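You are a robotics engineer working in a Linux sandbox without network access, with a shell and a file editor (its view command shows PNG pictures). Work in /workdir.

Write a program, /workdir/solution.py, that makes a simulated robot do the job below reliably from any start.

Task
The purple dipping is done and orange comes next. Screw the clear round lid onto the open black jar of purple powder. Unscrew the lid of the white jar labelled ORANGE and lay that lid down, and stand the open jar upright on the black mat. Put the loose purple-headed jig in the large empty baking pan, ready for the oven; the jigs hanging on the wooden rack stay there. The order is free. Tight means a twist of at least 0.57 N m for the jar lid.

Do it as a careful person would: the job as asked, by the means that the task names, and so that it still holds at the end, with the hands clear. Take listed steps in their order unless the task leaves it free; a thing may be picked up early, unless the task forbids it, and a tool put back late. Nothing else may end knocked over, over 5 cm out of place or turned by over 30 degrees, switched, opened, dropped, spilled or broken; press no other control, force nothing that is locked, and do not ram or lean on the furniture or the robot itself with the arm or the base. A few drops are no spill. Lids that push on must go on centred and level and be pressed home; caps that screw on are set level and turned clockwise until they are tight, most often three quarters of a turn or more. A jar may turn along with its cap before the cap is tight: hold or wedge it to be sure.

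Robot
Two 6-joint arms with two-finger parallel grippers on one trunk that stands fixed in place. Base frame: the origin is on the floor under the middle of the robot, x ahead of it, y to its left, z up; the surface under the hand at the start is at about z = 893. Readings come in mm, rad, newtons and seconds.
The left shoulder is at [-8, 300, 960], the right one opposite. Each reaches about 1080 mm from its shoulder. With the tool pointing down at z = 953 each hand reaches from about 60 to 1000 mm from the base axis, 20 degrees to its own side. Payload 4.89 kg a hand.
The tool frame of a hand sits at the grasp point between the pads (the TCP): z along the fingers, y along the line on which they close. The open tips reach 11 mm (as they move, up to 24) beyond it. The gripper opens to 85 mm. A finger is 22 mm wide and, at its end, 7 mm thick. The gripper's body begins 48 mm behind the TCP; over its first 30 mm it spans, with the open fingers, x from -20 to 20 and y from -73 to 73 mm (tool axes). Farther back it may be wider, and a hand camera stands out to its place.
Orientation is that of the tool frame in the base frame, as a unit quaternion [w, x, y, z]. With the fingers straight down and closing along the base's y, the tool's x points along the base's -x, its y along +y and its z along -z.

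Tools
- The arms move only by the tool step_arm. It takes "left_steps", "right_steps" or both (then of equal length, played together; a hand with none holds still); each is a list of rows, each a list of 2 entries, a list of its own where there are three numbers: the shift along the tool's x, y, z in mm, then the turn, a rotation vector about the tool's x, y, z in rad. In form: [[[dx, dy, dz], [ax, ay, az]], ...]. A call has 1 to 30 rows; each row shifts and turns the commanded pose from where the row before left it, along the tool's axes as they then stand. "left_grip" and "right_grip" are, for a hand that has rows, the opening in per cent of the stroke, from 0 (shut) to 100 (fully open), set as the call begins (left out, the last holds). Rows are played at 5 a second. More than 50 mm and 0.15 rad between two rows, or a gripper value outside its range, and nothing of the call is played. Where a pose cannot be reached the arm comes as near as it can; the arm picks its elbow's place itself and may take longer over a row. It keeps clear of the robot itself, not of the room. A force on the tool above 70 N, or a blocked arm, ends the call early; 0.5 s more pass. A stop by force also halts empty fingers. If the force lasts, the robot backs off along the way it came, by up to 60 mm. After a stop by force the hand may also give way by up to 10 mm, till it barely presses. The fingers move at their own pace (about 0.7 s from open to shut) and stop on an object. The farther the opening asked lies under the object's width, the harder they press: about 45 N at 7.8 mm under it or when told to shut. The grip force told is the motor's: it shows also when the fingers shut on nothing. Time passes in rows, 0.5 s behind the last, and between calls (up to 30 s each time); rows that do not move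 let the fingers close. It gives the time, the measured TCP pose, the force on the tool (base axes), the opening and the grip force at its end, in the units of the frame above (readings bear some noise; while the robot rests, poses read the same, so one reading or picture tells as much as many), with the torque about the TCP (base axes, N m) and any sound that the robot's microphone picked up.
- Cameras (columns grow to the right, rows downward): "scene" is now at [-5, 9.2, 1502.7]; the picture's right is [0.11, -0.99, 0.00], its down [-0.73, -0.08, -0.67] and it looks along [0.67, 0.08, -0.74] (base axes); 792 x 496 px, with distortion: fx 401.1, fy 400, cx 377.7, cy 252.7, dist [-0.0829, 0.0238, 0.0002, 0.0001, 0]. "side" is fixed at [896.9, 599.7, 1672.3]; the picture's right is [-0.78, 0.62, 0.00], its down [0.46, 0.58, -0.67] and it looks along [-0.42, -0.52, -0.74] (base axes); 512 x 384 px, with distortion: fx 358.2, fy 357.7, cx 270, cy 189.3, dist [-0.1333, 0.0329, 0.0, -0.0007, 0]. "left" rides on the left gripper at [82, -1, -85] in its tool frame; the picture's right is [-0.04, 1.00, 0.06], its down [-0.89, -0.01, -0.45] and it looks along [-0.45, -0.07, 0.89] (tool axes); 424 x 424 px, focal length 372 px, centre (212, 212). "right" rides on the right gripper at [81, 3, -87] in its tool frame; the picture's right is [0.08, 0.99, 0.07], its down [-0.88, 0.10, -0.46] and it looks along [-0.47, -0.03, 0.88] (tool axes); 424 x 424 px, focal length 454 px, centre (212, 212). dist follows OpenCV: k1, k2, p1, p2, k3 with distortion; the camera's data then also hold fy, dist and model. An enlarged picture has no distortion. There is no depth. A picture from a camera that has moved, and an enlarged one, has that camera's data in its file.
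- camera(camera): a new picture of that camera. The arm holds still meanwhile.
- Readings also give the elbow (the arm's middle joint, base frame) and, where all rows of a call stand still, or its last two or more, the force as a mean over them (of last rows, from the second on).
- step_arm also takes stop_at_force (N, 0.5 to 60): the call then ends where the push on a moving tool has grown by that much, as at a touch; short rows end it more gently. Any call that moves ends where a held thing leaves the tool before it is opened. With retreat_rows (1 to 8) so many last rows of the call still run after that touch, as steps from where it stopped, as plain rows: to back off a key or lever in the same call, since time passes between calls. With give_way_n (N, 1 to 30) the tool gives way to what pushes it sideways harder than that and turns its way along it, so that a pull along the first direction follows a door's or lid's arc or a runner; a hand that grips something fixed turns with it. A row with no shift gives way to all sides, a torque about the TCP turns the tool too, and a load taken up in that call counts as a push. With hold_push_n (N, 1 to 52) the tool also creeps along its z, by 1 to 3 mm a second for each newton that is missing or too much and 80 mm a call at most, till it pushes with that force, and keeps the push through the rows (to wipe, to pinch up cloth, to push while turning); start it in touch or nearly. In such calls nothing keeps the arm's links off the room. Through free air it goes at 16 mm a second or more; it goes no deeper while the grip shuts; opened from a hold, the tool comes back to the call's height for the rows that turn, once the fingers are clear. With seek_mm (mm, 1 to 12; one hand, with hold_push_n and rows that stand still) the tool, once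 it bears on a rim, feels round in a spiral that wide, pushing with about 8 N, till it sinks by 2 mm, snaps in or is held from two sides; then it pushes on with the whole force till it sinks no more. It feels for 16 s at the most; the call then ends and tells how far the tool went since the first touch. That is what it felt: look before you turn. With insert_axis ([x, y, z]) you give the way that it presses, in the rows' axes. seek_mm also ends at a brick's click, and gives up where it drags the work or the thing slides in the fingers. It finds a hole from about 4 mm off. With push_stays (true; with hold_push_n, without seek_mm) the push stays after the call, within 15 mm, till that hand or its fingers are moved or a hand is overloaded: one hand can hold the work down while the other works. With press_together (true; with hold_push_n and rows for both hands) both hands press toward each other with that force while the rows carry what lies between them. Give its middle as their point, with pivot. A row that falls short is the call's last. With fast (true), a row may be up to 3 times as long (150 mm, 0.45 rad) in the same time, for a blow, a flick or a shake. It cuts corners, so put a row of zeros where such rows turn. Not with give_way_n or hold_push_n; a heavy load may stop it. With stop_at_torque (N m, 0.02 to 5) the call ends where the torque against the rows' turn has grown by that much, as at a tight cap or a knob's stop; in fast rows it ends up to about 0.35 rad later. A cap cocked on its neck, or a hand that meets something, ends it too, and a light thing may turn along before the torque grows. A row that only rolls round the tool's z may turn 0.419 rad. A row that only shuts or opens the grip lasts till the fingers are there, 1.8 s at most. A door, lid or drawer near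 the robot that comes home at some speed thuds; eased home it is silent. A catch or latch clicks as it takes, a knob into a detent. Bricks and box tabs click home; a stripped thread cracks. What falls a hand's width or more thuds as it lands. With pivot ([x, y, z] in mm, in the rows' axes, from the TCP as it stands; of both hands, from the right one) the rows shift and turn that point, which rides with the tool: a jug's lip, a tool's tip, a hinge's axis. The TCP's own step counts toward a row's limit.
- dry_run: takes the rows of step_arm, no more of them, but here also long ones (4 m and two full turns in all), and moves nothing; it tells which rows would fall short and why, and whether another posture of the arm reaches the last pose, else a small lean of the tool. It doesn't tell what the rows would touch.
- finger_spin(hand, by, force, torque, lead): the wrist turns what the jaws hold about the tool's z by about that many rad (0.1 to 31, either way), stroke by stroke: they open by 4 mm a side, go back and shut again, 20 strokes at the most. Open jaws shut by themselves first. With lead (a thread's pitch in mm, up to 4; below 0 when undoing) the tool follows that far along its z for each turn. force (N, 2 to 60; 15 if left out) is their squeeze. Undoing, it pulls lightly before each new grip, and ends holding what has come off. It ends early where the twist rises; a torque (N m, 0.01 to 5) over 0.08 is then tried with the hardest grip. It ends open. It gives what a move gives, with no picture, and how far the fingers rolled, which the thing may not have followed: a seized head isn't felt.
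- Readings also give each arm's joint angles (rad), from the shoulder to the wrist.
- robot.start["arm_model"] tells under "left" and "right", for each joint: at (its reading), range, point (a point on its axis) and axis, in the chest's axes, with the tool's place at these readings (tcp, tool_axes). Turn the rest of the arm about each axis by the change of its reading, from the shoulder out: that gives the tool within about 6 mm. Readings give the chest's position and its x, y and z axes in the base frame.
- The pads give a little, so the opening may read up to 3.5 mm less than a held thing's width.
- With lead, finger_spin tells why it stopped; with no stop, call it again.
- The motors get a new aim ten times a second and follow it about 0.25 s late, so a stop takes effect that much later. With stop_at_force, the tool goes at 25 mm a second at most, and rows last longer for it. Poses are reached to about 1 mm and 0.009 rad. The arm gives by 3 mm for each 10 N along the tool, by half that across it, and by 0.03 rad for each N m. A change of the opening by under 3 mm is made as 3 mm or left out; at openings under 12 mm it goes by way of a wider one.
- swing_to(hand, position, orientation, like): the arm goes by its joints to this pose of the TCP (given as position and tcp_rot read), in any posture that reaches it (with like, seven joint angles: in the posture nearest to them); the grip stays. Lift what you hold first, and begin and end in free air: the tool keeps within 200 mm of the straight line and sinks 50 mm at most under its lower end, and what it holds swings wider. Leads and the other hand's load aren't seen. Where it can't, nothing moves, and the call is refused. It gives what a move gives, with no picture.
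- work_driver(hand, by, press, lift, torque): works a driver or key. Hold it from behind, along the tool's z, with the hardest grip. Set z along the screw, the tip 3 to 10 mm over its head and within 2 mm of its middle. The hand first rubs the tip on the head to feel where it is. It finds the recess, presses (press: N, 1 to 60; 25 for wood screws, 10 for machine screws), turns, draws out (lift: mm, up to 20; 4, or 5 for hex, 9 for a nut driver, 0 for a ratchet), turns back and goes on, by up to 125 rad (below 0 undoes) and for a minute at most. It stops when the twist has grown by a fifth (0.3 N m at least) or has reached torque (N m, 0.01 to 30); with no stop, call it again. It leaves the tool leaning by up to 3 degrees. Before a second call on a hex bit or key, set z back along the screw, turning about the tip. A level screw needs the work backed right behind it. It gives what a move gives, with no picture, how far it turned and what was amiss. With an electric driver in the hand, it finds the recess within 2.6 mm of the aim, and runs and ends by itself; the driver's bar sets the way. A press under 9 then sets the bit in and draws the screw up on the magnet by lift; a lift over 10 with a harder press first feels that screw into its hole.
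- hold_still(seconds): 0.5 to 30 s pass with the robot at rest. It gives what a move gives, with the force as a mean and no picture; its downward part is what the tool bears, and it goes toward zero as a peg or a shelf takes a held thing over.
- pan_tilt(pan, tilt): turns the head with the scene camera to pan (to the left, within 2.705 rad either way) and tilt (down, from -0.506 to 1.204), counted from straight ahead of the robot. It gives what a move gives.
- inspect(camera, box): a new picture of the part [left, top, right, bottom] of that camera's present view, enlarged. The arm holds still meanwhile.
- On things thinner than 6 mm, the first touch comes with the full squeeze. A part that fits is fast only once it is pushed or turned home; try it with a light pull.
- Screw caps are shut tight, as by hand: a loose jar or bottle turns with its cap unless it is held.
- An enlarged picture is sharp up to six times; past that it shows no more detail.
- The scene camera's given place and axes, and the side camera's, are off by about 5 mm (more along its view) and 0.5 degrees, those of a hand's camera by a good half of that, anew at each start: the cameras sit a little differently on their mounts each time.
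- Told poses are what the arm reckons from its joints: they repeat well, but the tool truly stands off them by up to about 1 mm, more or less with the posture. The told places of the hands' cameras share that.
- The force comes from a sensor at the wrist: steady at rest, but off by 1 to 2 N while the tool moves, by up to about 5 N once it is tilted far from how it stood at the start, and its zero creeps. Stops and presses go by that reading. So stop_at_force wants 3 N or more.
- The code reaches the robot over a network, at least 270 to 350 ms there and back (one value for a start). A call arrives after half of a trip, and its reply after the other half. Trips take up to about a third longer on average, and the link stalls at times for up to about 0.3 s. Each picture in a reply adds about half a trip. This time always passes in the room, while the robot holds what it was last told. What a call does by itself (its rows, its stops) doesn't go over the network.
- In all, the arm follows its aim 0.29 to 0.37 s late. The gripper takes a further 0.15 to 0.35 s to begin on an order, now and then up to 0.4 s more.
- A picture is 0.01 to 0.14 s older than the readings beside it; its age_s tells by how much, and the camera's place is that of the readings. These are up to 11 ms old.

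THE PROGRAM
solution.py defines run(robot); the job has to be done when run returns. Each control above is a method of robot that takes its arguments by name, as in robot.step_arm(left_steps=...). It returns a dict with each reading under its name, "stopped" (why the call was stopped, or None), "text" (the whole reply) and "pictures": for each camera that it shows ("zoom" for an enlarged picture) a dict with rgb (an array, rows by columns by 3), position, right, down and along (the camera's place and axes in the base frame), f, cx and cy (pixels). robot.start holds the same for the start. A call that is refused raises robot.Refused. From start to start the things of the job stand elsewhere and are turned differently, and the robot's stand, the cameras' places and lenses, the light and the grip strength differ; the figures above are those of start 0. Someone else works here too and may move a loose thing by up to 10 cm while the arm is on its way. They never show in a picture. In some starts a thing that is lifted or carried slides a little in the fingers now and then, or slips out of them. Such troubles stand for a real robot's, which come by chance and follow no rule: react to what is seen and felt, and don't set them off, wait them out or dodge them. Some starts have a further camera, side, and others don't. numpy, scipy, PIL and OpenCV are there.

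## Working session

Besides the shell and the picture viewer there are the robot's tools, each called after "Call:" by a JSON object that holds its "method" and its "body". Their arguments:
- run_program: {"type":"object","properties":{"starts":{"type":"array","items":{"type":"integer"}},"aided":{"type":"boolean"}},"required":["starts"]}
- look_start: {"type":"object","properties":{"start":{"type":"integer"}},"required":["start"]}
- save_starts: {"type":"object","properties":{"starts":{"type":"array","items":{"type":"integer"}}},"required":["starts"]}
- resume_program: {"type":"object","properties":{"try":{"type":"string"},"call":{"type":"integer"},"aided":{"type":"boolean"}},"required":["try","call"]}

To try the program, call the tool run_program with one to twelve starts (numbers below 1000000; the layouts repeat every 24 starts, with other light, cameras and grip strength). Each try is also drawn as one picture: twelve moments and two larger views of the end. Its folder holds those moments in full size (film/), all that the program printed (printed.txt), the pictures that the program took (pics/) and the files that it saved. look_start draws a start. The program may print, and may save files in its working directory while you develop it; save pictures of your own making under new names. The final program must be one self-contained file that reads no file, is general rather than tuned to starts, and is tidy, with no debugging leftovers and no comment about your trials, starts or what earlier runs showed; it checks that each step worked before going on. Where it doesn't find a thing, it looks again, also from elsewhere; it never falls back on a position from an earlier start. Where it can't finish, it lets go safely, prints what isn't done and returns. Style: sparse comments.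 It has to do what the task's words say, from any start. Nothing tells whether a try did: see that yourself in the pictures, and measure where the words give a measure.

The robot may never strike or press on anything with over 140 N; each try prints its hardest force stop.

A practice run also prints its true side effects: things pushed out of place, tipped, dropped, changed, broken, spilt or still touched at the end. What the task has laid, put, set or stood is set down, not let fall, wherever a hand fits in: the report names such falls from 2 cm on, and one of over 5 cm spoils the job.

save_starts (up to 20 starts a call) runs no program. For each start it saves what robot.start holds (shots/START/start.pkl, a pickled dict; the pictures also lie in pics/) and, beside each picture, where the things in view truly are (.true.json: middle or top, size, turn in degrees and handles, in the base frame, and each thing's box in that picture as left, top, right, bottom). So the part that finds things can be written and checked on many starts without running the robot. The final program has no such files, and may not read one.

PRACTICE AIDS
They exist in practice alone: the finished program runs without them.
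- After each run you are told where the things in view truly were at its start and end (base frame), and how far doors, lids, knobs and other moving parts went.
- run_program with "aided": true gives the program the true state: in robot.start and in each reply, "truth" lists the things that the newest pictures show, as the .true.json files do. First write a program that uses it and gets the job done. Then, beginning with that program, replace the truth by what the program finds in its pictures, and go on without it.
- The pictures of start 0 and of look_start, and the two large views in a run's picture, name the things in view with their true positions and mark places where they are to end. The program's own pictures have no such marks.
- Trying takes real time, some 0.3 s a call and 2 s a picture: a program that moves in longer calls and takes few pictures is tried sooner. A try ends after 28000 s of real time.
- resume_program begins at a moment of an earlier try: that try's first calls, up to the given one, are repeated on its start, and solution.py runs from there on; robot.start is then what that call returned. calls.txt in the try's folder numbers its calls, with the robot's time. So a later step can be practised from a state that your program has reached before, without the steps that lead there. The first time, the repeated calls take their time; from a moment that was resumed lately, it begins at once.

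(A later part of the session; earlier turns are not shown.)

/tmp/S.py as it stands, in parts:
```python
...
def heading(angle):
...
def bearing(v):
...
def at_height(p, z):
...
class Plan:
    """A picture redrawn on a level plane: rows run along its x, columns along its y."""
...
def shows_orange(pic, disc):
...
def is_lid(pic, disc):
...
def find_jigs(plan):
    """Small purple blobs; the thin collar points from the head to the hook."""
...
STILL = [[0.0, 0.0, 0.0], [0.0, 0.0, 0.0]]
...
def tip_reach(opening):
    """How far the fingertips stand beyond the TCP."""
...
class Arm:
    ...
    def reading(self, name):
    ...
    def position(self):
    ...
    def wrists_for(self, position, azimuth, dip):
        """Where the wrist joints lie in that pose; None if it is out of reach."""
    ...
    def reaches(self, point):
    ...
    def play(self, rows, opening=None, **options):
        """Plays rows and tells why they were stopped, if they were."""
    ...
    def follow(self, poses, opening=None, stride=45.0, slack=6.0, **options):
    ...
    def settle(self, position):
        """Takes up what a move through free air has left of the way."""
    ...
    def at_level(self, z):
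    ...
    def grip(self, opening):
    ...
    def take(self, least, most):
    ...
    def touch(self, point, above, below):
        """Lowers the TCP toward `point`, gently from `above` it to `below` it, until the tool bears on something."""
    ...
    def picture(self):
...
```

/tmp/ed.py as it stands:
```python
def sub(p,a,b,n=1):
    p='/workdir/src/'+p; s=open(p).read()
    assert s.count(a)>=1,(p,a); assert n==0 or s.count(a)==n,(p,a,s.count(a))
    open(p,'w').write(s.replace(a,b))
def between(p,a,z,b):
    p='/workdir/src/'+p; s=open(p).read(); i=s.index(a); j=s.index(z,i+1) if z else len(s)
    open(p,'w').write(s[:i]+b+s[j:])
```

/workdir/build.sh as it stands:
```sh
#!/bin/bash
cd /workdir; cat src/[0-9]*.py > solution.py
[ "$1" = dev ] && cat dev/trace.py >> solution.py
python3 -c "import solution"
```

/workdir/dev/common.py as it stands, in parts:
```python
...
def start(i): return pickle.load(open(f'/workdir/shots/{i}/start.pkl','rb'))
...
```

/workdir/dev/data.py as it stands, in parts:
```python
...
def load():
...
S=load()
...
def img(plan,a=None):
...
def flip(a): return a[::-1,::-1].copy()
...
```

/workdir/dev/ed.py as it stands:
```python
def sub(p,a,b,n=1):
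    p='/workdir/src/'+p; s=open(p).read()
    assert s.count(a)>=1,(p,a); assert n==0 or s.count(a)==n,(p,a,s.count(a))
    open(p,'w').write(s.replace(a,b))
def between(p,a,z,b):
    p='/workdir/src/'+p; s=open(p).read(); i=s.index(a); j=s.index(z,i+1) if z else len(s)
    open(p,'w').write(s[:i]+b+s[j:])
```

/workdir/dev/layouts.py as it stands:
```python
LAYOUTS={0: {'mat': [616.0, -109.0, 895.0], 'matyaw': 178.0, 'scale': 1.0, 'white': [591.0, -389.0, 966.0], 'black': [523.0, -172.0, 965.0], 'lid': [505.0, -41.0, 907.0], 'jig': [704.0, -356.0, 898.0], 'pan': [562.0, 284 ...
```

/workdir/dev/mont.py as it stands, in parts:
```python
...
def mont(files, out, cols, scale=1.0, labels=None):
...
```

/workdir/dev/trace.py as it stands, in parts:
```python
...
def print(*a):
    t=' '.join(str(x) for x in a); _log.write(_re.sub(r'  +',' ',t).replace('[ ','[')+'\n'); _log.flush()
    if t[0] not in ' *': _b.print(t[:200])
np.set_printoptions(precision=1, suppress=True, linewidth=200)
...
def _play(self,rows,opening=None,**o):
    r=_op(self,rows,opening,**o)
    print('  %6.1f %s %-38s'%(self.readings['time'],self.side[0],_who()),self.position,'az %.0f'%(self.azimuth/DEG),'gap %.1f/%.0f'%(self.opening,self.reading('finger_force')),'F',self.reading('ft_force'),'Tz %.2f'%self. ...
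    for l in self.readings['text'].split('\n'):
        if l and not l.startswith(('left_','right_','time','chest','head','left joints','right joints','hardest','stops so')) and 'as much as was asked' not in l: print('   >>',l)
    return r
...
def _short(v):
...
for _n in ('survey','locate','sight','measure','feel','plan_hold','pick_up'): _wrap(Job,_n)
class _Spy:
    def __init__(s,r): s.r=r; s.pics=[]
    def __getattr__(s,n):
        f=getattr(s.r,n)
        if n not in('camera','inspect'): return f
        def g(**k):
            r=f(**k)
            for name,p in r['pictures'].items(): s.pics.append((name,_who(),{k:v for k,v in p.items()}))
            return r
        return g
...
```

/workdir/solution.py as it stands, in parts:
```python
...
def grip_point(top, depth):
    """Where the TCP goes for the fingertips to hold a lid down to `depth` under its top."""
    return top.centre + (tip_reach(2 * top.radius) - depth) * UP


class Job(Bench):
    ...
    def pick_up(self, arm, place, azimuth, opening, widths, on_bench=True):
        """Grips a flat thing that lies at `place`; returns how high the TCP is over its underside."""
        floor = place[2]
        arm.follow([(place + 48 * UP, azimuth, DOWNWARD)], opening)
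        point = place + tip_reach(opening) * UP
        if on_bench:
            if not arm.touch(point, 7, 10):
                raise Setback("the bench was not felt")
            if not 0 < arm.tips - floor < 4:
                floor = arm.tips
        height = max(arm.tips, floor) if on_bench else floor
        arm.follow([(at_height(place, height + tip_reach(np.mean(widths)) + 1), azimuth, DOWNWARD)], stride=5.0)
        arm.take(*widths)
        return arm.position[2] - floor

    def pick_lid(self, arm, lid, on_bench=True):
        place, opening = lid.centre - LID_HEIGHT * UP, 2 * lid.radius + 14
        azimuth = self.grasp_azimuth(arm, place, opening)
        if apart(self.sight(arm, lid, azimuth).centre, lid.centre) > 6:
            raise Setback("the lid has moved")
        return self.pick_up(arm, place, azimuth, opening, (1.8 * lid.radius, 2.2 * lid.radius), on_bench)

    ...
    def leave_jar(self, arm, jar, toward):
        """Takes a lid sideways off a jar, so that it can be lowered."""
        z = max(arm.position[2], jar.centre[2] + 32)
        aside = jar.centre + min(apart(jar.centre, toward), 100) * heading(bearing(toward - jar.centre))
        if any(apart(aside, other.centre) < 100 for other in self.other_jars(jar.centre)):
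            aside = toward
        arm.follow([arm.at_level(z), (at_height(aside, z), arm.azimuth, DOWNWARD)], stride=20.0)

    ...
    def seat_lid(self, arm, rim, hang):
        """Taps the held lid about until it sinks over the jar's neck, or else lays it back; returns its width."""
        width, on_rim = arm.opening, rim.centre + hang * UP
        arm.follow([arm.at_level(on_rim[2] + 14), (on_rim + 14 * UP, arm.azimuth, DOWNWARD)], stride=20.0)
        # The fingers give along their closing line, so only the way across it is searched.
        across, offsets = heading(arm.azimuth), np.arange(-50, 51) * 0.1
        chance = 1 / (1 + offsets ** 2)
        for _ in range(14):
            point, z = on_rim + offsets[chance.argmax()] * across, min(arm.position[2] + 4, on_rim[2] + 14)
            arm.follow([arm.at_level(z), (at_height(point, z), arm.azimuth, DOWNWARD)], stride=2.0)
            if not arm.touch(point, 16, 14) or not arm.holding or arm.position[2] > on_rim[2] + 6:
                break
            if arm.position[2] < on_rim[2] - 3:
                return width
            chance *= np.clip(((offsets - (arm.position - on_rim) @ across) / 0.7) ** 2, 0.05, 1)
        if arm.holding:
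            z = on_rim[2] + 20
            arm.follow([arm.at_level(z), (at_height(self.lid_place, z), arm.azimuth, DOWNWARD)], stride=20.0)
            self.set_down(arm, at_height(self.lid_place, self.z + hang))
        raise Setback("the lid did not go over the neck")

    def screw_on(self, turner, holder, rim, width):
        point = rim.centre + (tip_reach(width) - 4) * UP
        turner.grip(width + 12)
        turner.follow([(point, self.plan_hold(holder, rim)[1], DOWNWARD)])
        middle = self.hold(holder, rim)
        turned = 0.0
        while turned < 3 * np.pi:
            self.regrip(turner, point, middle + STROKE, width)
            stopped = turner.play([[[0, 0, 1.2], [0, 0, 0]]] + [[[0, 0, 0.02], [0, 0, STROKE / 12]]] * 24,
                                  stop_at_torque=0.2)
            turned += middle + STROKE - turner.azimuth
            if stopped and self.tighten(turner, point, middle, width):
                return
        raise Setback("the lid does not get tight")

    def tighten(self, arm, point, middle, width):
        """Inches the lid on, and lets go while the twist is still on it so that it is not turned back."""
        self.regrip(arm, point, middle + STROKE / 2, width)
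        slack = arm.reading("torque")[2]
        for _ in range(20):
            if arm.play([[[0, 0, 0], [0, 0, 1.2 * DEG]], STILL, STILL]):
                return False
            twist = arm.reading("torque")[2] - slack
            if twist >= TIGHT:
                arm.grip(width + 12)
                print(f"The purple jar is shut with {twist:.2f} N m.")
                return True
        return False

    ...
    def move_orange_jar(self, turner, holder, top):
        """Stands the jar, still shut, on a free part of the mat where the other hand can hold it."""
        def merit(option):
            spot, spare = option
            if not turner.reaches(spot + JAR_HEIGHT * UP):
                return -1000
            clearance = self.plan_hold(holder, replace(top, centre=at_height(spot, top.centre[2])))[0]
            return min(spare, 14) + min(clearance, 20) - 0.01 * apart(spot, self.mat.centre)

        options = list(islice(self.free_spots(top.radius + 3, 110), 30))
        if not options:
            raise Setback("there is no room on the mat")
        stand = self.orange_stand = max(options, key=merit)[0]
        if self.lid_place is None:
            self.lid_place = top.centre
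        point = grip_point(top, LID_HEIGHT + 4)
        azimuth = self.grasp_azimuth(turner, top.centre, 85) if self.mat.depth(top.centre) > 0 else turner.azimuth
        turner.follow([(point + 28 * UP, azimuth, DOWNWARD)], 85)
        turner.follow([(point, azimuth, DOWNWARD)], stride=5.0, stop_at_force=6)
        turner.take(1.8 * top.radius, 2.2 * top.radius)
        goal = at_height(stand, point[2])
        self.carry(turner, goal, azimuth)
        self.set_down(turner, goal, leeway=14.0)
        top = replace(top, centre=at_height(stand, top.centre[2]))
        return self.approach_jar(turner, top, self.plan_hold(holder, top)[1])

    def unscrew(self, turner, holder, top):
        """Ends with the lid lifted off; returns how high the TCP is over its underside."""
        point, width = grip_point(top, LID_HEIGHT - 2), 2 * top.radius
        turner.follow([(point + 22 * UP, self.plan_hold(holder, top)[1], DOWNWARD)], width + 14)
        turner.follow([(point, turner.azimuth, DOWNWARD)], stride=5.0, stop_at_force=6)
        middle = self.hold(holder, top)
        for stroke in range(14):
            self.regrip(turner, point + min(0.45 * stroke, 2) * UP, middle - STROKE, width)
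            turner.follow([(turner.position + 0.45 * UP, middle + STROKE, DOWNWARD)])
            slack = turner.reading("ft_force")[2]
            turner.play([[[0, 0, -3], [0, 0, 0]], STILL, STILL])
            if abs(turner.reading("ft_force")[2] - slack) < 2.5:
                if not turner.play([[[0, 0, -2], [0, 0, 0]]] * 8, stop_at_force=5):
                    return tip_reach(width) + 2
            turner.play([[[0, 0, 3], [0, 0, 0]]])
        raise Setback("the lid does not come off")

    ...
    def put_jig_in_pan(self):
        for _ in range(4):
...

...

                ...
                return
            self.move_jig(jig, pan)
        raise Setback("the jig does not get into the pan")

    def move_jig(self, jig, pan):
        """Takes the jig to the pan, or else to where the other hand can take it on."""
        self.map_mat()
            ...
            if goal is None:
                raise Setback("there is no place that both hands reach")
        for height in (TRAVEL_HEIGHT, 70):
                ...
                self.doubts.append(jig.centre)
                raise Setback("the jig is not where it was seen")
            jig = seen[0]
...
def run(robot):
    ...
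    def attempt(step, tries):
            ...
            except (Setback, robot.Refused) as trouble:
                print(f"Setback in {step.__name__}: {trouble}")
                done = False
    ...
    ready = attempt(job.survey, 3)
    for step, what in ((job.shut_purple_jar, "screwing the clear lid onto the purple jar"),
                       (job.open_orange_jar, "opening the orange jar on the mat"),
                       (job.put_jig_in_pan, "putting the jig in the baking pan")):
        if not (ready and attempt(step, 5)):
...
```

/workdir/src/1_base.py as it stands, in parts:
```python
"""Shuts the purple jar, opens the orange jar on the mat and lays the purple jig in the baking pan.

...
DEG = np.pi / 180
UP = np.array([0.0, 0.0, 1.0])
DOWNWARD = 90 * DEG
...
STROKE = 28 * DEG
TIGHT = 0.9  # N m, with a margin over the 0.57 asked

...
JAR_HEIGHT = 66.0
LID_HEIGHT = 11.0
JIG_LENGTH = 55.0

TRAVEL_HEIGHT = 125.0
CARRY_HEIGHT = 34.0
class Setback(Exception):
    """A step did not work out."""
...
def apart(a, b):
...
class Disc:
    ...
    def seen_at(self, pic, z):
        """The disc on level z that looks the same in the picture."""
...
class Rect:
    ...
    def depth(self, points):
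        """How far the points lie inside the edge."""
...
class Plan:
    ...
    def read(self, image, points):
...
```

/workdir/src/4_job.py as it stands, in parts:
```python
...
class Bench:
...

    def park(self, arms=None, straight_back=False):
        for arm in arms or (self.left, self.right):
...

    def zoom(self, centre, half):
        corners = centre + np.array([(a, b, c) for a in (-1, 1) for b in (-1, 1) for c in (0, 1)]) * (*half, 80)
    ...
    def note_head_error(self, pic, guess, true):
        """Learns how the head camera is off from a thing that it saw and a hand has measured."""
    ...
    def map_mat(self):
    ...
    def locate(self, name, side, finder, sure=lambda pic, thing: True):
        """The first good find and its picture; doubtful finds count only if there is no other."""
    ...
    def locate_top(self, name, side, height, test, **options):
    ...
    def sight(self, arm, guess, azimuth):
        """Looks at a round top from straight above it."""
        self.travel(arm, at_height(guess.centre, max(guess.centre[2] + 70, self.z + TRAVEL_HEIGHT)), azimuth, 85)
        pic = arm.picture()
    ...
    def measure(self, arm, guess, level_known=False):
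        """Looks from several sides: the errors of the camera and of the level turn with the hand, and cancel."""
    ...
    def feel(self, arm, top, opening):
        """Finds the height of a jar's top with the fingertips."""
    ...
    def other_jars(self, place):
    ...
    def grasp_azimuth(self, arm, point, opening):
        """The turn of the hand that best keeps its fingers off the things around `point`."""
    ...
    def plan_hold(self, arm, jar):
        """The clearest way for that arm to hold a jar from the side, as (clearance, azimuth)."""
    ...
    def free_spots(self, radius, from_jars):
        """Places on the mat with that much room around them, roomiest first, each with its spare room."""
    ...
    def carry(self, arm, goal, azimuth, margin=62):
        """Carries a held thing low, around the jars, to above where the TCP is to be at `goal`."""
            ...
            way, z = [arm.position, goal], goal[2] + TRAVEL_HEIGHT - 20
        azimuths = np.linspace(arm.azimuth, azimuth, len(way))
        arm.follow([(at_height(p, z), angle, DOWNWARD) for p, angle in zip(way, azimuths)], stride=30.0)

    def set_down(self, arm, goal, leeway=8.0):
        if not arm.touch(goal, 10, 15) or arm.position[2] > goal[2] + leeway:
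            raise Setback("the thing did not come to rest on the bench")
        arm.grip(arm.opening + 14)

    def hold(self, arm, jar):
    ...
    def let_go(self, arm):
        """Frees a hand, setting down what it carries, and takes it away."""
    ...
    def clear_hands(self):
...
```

```bash
cd /workdir
python3 - <<'E'
import sys; sys.path.insert(0,'/workdir/dev')
from data import *
P=pickle.load(open('/workdir/runs/011_start4/pics.pkl','rb')); L=LAYOUTS[4]
ims=[];lab=[]
for i,(n,w,p) in enumerate(P):
    pl=S.Plan(p,np.array(L['pan']),220,2.5)
    if n in('zoom','scene') and pl.seen.mean()>.3: ims.append(flip(img(pl))); lab.append(f'{i} {w[:16]}')
mont(ims,'/workdir/view/a.png',9,1,lab); print([(i,w.split('<')[-1][:8]) for i,(n,w,p) in enumerate(P) if n=='zoom'])
E
```

```text
[(4, 'survey'), (5, 'shut_pur'), (6, 'locate'), (7, 'locate'), (9, 'shut_pur'), (10, 'locate'), (11, 'locate'), (14, 'shut_pur'), (15, 'locate'), (16, 'locate'), (17, 'locate'), (18, 'locate'), (32, 'open_ora'), (33, 'locate'), (38, 'open_ora'), (39, 'locate'), (44, 'locate'), (45, 'locate'), (46, 'move_jig'), (49, 'locate'), (50, 'locate'), (51, 'move_jig'), (54, 'locate'), (55, 'locate')]
```

View /workdir/view/a.png

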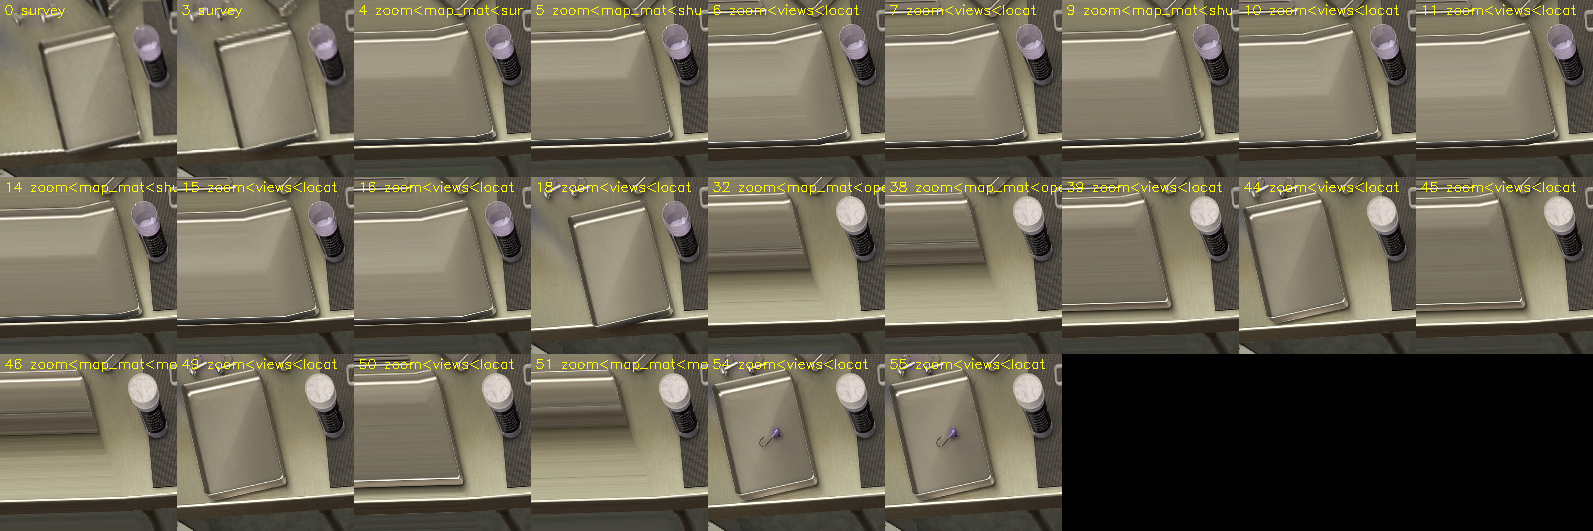

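```bash
cd /workdir && python3 - <<'E'
import sys; sys.path.insert(0,'/workdir/dev')
from data import *
out=[]
for s in range(24):
    st=start(s); L=LAYOUTS[s]; z=L['mat'][2]
    def margin(side,p,h):
        a=S.Arm(None,st,side); d=S.heading(S.bearing(np.array(p)-a.pivots[0]))
        for m in range(-150,250,10):
            if a.wrists_for(S.at_height(p,z+h)+m*d,np.pi,np.pi/2) is None: return m-10
        return 250
    out.append((s,margin('right',L['jig'],125),margin('right',L['jig'],25),margin('right',L['black'],140),margin('left',L['black'],140),margin('right',L['lid'],125)))
print('layout, jig@125, jig@25, black R, black L, lid R'); print(out)
E
grep -h '^\* plan_hold' runs/01[35]*/trace.txt | awk '{printf "%.0f ",$3}'
```

```text
layout, jig@125, jig@25, black R, black L, lid R
[(0, 220, 250, 250, 110, 250), (1, 210, 250, 250, 90, 250), (2, 90, 130, 220, 100, 120), (3, 200, 250, 250, 150, 250), (4, 60, 110, -50, 210, 110), (5, 130, 180, 250, 90, 190), (6, 160, 180, 110, 250, 210), (7, 160, 180, 250, 200, 190), (8, 130, 150, 80, 250, 170), (9, 140, 170, 200, 130, 180), (10, 220, 250, 90, 200, 250), (11, 200, 220, 250, 110, 250), (12, 180, 200, 250, 250, 220), (13, 100, 140, 200, 130, 170), (14, 210, 230, 250, 150, 250), (15, 120, 160, 60, 120, 170), (16, 220, 250, 250, 140, 250), (17, 170, 190, 250, 220, 210), (18, 150, 170, 250, 220, 180), (19, 140, 170, 80, 250, 210), (20, 100, 150, 250, 90, 130), (21, 130, 180, 250, 80, 180), (22, 120, 150, 200, 130, 160), (23, 220, 250, 250, 130, 250)]
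30 28 30 29 30 30 30 20 2 11 29 20 30 29 16 30 28 30 26 6 21 30 19 30 30 12 25 16 30 30 28 6 30 30 28 30 30 30 30 30 23 30 30 30 30 30 30 30 30 13 28 30 30 
```

```bash
cd /workdir && cat > /tmp/e.py <<'E'
import sys; sys.path.insert(0,'/workdir/dev')
from ed import *
sub('1_base.py','TIGHT = 0.9','TIGHT = 0.8')
sub('1_base.py','LID_HEIGHT = 11.0\n','LID_HEIGHT = 11.0\nLID_WALL = 3.4\n')
between('4_job.py','    def park(','    def zoom(','''    def rise(self, arm):
        if arm.position[2] < self.z + TRAVEL_HEIGHT - 5:
            arm.follow([(at_height(arm.position, self.z + TRAVEL_HEIGHT), arm.azimuth, arm.dip)], slack=30.0)

    def park(self, arms=None, straight_back=False):
        for arm in arms or (self.left, self.right):
            berth = np.array([330, 25 + 455 * arm.outward, self.z + 280])
            if apart(arm.position, berth) > 30:
                self.rise(arm)
                back = [(np.r_[berth[0], arm.position[1:]], arm.azimuth, arm.dip)] if straight_back else []
                arm.follow(back + [(berth, 180 * DEG, DOWNWARD)], 85, slack=30.0)

    def travel(self, arm, position, azimuth, opening):
        """Takes an empty hand to a place above the jars."""
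        self.rise(arm)
        goal = at_height(position, max(position[2], self.z + TRAVEL_HEIGHT))
        arm.follow([(goal, azimuth, DOWNWARD)], opening, slack=15.0)

''')
sub('4_job.py','at_height(guess.centre, max(guess.centre[2] + 70, self.z + TRAVEL_HEIGHT)), azimuth, 85)','guess.centre + 70 * UP, azimuth, 85)')
sub('4_job.py','''        azimuths = np.linspace(arm.azimuth, azimuth, len(way))
''','''        if z < arm.position[2]:
            arm.follow([arm.at_level(z)], stride=5.0, stop_at_force=6)
        azimuths = np.linspace(arm.azimuth, azimuth, len(way))
''')
sub('4_job.py','''    def set_down(self, arm, goal, leeway=8.0):
''','''    def set_down(self, arm, goal, leeway=8.0):
        if not arm.holding:
            raise Setback("the thing has slipped out of the fingers")
''')
E
python3 /tmp/e.py; cat > src/5_steps.py <<'E'
# The job

def grip_point(top, depth):
    """Where the TCP goes for the fingertips to hold a lid down to `depth` under its top."""
    return top.centre + (tip_reach(2 * top.radius) - depth) * UP


def lid_on_jar(pic, lid, rim):
    """The lid at its true level if it lies on that rim, else None."""
    raised = rim and lid.seen_at(pic, rim.centre[2] + LID_HEIGHT)
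    return raised if raised and apart(raised.centre, rim.centre) < 30 else None


class Job(Bench):
    def __init__(self, robot):
        super().__init__(robot)
        self.purple_rim = self.orange_rim = self.orange_stand = None
        self.clear_lid_place = self.white_lid_place = self.jig_place = None

    def sharing(self, *places, held=None):
        """The arm that works from above at these places, and the one that holds the jar."""
        def merit(pair):
            return (all(pair[0].reaches(place + 50 * UP) for place in places),
                    held is None or self.plan_hold(pair[1], held)[0] > -3)
        return max((self.right, self.left), (self.left, self.right), key=merit)

    def pick_up(self, arm, place, azimuth, opening, widths, on_bench=True):
        """Grips a flat thing that lies at `place`; returns how high the TCP is over its underside."""
        floor = place[2]
        arm.follow([(place + 48 * UP, azimuth, DOWNWARD)], opening, stride=5.0, stop_at_force=6)
        if on_bench:
            if not arm.touch(place + tip_reach(opening) * UP, 7, 10):
                raise Setback("the bench was not felt")
            if not 0 < arm.tips - floor < 4:
                floor = arm.tips
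        height = max(arm.tips, floor) if on_bench else floor
        point = at_height(place, height + tip_reach(np.mean(widths)) + 1)
        arm.follow([(point, azimuth, DOWNWARD)], stride=5.0, stop_at_force=6)
        arm.take(*widths)
        return arm.position[2] - floor

    def pick_lid(self, arm, lid, on_bench=True):
        place, opening = lid.centre - LID_HEIGHT * UP, 2 * lid.radius + 14
        azimuth = self.grasp_azimuth(arm, place, opening)
        if apart(self.sight(arm, lid, azimuth).centre, lid.centre) > 6:
            raise Setback("the lid has moved")
        return self.pick_up(arm, place, azimuth, opening, (1.8 * lid.radius, 2.2 * lid.radius), on_bench)

    def lay_lid(self, arm, place, hang):
        lid = Disc(at_height(place, self.z + LID_HEIGHT), arm.opening / 2)
        goal = at_height(place, self.z + hang)
        self.carry(arm, goal, self.grasp_azimuth(arm, at_height(place, self.z), arm.opening + 14))
        self.set_down(arm, goal)
        self.sight(arm, lid, arm.azimuth)

    def leave_jar(self, arm, jar, toward):
        """Takes a lid sideways off a jar, so that it can be lowered."""
        z = max(arm.position[2], jar.centre[2] + 36)
        aside = next((point for point in np.linspace(jar.centre, toward, 30)
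                      if all(apart(point, other.centre) > 100 for other in self.jars.values())), toward)
        arm.follow([arm.at_level(z)], stride=20.0)
        arm.follow([(at_height(aside, z), self.grasp_azimuth(arm, at_height(aside, self.z), 80), DOWNWARD)], stride=20.0)

    def regrip(self, arm, point, azimuth, width):
        arm.grip(width + 12)
        arm.follow([(arm.position, azimuth, DOWNWARD)])
        arm.settle(point)
        arm.take(width - 6, width + 6)

    # Purple jar

    def shut_purple_jar(self):
        def is_clear_lid(pic, lid):
            return lid.score > 0.88 and not shows_orange(pic, lid.seen_at(pic, self.z + JAR_HEIGHT))

        self.map_mat()
        guess, pic = self.locate_top("clear lid", 0, LID_HEIGHT, is_lid, sure=is_clear_lid)
        rim = self.purple_rim
        lid = lid_on_jar(pic, guess, rim)
        if lid:
            turner, holder = self.sharing(rim.centre, held=rim)
            lid = self.feel(turner, self.measure(turner, lid), 0)
            if lid.centre[2] - rim.centre[2] > LID_HEIGHT - 3:
                self.seat_lid(turner, rim, self.pick_lid(turner, lid, on_bench=False))
        else:
            mouth = self.locate_top("purple jar", 0, JAR_HEIGHT, is_purple_mouth)[0]
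            turner, holder = self.sharing(mouth.centre, guess.centre, held=mouth)
            lid = self.measure(turner, guess, level_known=True)
            self.note_head_error(pic, guess, lid)
            self.clear_lid_place = lid.centre
            rim = self.measure(turner, replace(mouth, radius=lid.radius - LID_WALL))
            rim = self.purple_rim = self.feel(turner, rim, 2 * rim.radius - 9)
            self.jars["purple"] = Disc(rim.centre + 6 * UP, lid.radius)
            self.seat_lid(turner, rim, self.pick_lid(turner, lid))
        self.screw_on(turner, holder, replace(rim, centre=at_height(turner.position, rim.centre[2])), 2 * lid.radius)

    def seat_lid(self, arm, rim, hang):
        """Taps the held lid about until it sinks over the jar's neck, or else lays it back."""
        on_rim = rim.centre + hang * UP
        arm.follow([arm.at_level(on_rim[2] + 14)], stride=20.0)
        arm.follow([(on_rim + 14 * UP, arm.azimuth, DOWNWARD)], stride=20.0)
        points = on_rim + np.mgrid[-5:5.1:0.2, -5:5.1:0.2, 0:1].reshape(3, -1).T
        chance = 1 / (1 + apart(points, on_rim) ** 2)
        for _ in range(25):
            point, z = points[chance.argmax()], min(arm.position[2] + 4, on_rim[2] + 14)
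            arm.follow([arm.at_level(z), (at_height(point, z), arm.azimuth, DOWNWARD)], stride=2.0)
            if not arm.touch(point, 16, 14) or not arm.holding or arm.position[2] > on_rim[2] + 6:
                break
            if arm.position[2] < on_rim[2] - 3:
                return
            chance *= np.clip((apart(points, arm.position) / 0.9) ** 2, 0.02, 1)
        if arm.holding:
            self.leave_jar(arm, rim, self.clear_lid_place)
            self.lay_lid(arm, self.clear_lid_place, hang)
        raise Setback("the lid did not go over the neck")

    def screw_on(self, turner, holder, rim, width):
        point = rim.centre + (tip_reach(width) - 4) * UP
        turner.grip(width + 12)
        turner.follow([(turner.position, self.plan_hold(holder, rim)[1], DOWNWARD)])
        turner.follow([(point, turner.azimuth, DOWNWARD)], stride=5.0, stop_at_force=6)
        middle = self.hold(holder, rim)
        for _ in range(11):
            self.regrip(turner, point, middle + STROKE, width)
            stopped = turner.play([[[0, 0, 1.2], [0, 0, 0]]] + [[[0, 0, 0.02], [0, 0, STROKE / 12]]] * 24,
                                  stop_at_torque=0.2)
            if stopped and self.tighten(turner, point, middle, width):
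                return
        raise Setback("the lid does not get tight")

    def tighten(self, arm, point, middle, width):
        """Inches the lid on, and lets go while the twist is still on it so that it is not turned back."""
        self.regrip(arm, point, middle + STROKE / 2, width)
        slack = arm.reading("torque")[2]
        for _ in range(24):
            if arm.play([[[0, 0, 0], [0, 0, DEG]], STILL, STILL]):
                return False
            twist = arm.reading("torque")[2] - slack
            if twist >= TIGHT:
                arm.grip(width + 12)
                print(f"The purple jar is shut with {twist:.2f} N m.")
                return True
        return False

    # Orange jar

    def open_orange_jar(self):
        if self.orange_rim:
            return self.fetch_white_lid()
        last = self.jars.pop("orange", None)
        self.map_mat()
        guess, pic = self.locate_top("orange jar", 0 if last else -1, JAR_HEIGHT, self.is_white_jar, sure=shows_orange)
        turner, holder = self.sharing(guess.centre)
        top = self.approach_jar(turner, guess, 180 * DEG)
        self.note_head_error(pic, guess, top)
        if self.white_lid_place is None:
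            self.white_lid_place = top.centre
        if self.orange_stand is None or apart(top.centre, self.orange_stand) > 10 or self.plan_hold(holder, top)[0] < 0:
            top = self.move_orange_jar(turner, holder, top)
        self.jars["orange"] = top
        hang = self.unscrew(turner, holder, top)
        self.orange_rim = Disc(top.centre - 3 * UP, top.radius - LID_WALL)
        self.let_go(holder)
        self.leave_jar(turner, top, self.white_lid_place)
        self.lay_lid(turner, self.white_lid_place, hang)

    def is_white_jar(self, pic, top):
        return top.score > 0.8 and is_lid(pic, top) and len(self.other_jars(top.centre)) == len(self.jars)

    def approach_jar(self, arm, guess, azimuth):
        top = self.feel(arm, self.sight(arm, guess, azimuth), 30)
        return self.sight(arm, top, azimuth)

    def move_orange_jar(self, turner, holder, top):
        """Stands the jar, still shut, on a free part of the mat where the other hand can hold it."""
        def merit(option):
            spot, spare = option
            if not turner.reaches(spot + (JAR_HEIGHT + 30) * UP) or apart(spot, self.white_lid_place) < 90:
                return -1000
            clearance = self.plan_hold(holder, replace(top, centre=at_height(spot, top.centre[2])))[0]
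            return min(spare, 14) + min(clearance, 20) - 0.01 * apart(spot, self.mat.centre)

        options = list(islice(self.free_spots(top.radius + 3, 110), 30))
        if not options:
            raise Setback("there is no room on the mat")
        stand = self.orange_stand = max(options, key=merit)[0]
        point = grip_point(top, LID_HEIGHT + 4)
        azimuth = self.grasp_azimuth(turner, top.centre, 85) if self.mat.depth(top.centre) > 0 else turner.azimuth
        turner.follow([(point + 28 * UP, azimuth, DOWNWARD)], 85)
        turner.follow([(point, azimuth, DOWNWARD)], stride=5.0, stop_at_force=6)
        turner.take(1.8 * top.radius, 2.2 * top.radius)
        goal = at_height(stand, point[2])
        self.carry(turner, goal, azimuth)
        self.set_down(turner, goal, leeway=14.0)
        top = replace(top, centre=at_height(stand, top.centre[2]))
        return self.approach_jar(turner, top, self.plan_hold(holder, top)[1])

    def unscrew(self, turner, holder, top):
        """Ends with the lid lifted off; returns how high the TCP is over its underside."""
        point, width = grip_point(top, LID_HEIGHT - 2), 2 * top.radius
        turner.follow([(point + 22 * UP, self.plan_hold(holder, top)[1], DOWNWARD)], width + 14)
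        turner.follow([(point, turner.azimuth, DOWNWARD)], stride=5.0, stop_at_force=6)
        middle = self.hold(holder, top)
        for stroke in range(14):
            self.regrip(turner, point + min(0.45 * stroke, 2) * UP, middle - STROKE, width)
            turner.follow([(turner.position + 0.45 * UP, middle + STROKE, DOWNWARD)])
            slack = turner.reading("ft_force")[2]
            turner.play([[[0, 0, -3], [0, 0, 0]], STILL, STILL])
            if abs(turner.reading("ft_force")[2] - slack) > 2.5:
                turner.play([[[0, 0, 3], [0, 0, 0]]])
            elif not turner.play([[[0, 0, -2], [0, 0, 0]]] * 8, stop_at_force=5):
                return tip_reach(width) + 2
        raise Setback("the lid does not come off")

    def fetch_white_lid(self):
        """Lays down a lid that did not get to its place."""
        def is_white_lid(pic, lid):
            return lid.score > 0.85 and is_lid(pic, lid) and not lid_on_jar(pic, lid, self.purple_rim)

        self.map_mat()
        guess, pic = self.locate_top("white lid", 0, LID_HEIGHT, is_white_lid)
        lid = lid_on_jar(pic, guess, self.orange_rim)
        place = next(self.free_spots(self.orange_rim.radius + 14, 100), [self.white_lid_place])[0]
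        arm = self.sharing((lid or guess).centre, place)[0]
        if lid:
            hang = self.pick_lid(arm, self.feel(arm, self.measure(arm, lid), 0), on_bench=False)
            self.leave_jar(arm, self.orange_rim, place)
        else:
            hang = self.pick_lid(arm, self.measure(arm, guess))
        self.lay_lid(arm, place, hang)

    def check_orange_jar(self):
        if not self.orange_rim:
            raise Setback("the jar is not open")
        rim = self.sight(self.sharing(self.orange_rim.centre)[0], self.orange_rim, 180 * DEG)
        if self.mat.depth(rim.centre) < rim.radius:
            raise Setback("the jar is not on the mat")

    # Jig

    def put_jig_in_pan(self):
        def pans(pic, middle):
            return find_pans(pic, middle + PAN_HEIGHT * UP, (280, 340))

        def jigs(pic, middle):
            return [jig for jig in find_jigs(Plan(pic, middle + 4 * UP, (290, 360), 1.0))
                    if self.mat.depth(jig.centre) > -170 or pan.depth(jig.centre) > -100]

        for _ in range(4):
            pan = self.locate("baking pan", 1, pans)[0]
            side = 0 if self.jig_place is None else round((self.jig_place - self.mat.centre)[1] / 500)
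            jig = self.locate("purple jig", side, jigs)[0]
            if pan.depth(np.array([jig.centre, jig.centre + JIG_LENGTH * heading(jig.hook)])).min() > 15:
                return
            self.move_jig(jig, pan)
        raise Setback("the jig does not get into the pan")

    def move_jig(self, jig, pan):
        """Takes the jig to the pan, or else to where the other hand can take it on."""
        self.map_mat()
        arm, other = sorted((self.left, self.right), key=lambda arm: (
            not arm.reaches(jig.centre + 75 * UP), not arm.reaches(pan.centre), apart(arm.pivots[0], jig.centre)))
        goal = pan.centre
        if not arm.reaches(goal):
            goal = next((spot for spot, _ in self.free_spots(18, 80)
                         if arm.reaches(spot + 75 * UP) and other.reaches(spot + 75 * UP)), None)
            if goal is None:
                raise Setback("there is no place that both hands reach")
        jig, hang = self.pick_jig(arm, jig)

        def carry_to(middle):
            self.jig_place = at_height(middle - 0.4 * JIG_LENGTH * heading(jig.hook), self.z + hang)
            self.carry(arm, self.jig_place, arm.azimuth)

        carry_to(goal)
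        if goal is pan.centre:
            for now in find_pans(self.zoom(pan.centre, (240, 280)), pan.centre, 290):
                if apart(now.centre, goal) > 25 and arm.reaches(now.centre):
                    carry_to(now.centre)
        self.set_down(arm, self.jig_place)
        self.park()

    def pick_jig(self, arm, jig):
        """Grips the jig across its head; returns how it lay and how high the TCP is over its underside."""
        def look():
            seen = find_jigs(Plan(arm.picture(), jig.centre, 70, 0.5))
            if not seen:
                self.doubts.append(jig.centre)
                raise Setback("the jig is not where it was seen")
            return seen[0]

        def along():
            return (jig.hook - 90 * DEG) % (180 * DEG) + 90 * DEG

        self.travel(arm, jig.centre, along(), 60)
        jig = look()
        arm.follow([(at_height(jig.centre, self.z + 70), along(), DOWNWARD)], 36, stride=5.0, stop_at_force=6)
        jig = look()
        return jig, self.pick_up(arm, at_height(jig.centre, self.z), arm.azimuth, 32, (5, 24))


def run(robot):
    job = Job(robot)

    def attempt(step, tries):
        for _ in range(tries):
            try:
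                step()
                return True
            except (Setback, ValueError, robot.Refused) as trouble:
                print(f"Setback in {step.__name__}: {trouble}")
            finally:
                job.clear_hands()
        return False

    ready = attempt(job.survey, 3)
    for step, tries, what in ((job.shut_purple_jar, 5, "screwing the clear lid onto the purple jar"),
                              (job.open_orange_jar, 5, "unscrewing the orange jar's lid and laying it down"),
                              (job.check_orange_jar, 2, "standing the open orange jar on the mat"),
                              (job.put_jig_in_pan, 5, "putting the jig in the baking pan")):
        print(f"{'Done' if ready and attempt(step, tries) else 'Not done'}: {what}.")
E
python3 - <<'E'
import sys; sys.path.insert(0,'/workdir/dev')
from ed import *
sub('1_base.py','JIG_LENGTH = 55.0\n','JIG_LENGTH = 55.0\nPAN_HEIGHT = 12.0\n')
p='/workdir/dev/trace.py'; s=open(p).read()
s=s.replace("if t[0] not in ' *':","if t[0] not in ' *D':")
s=s.replace("class _Spy:","""_fp=find_pans
def find_pans(*a):
    r=_fp(*a); print('* pans',_short(r)); return r
class _Spy:""")
open(p,'w').write(s)
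E
./build.sh dev; rm -f trace.txt
```

```text
(no output)
```

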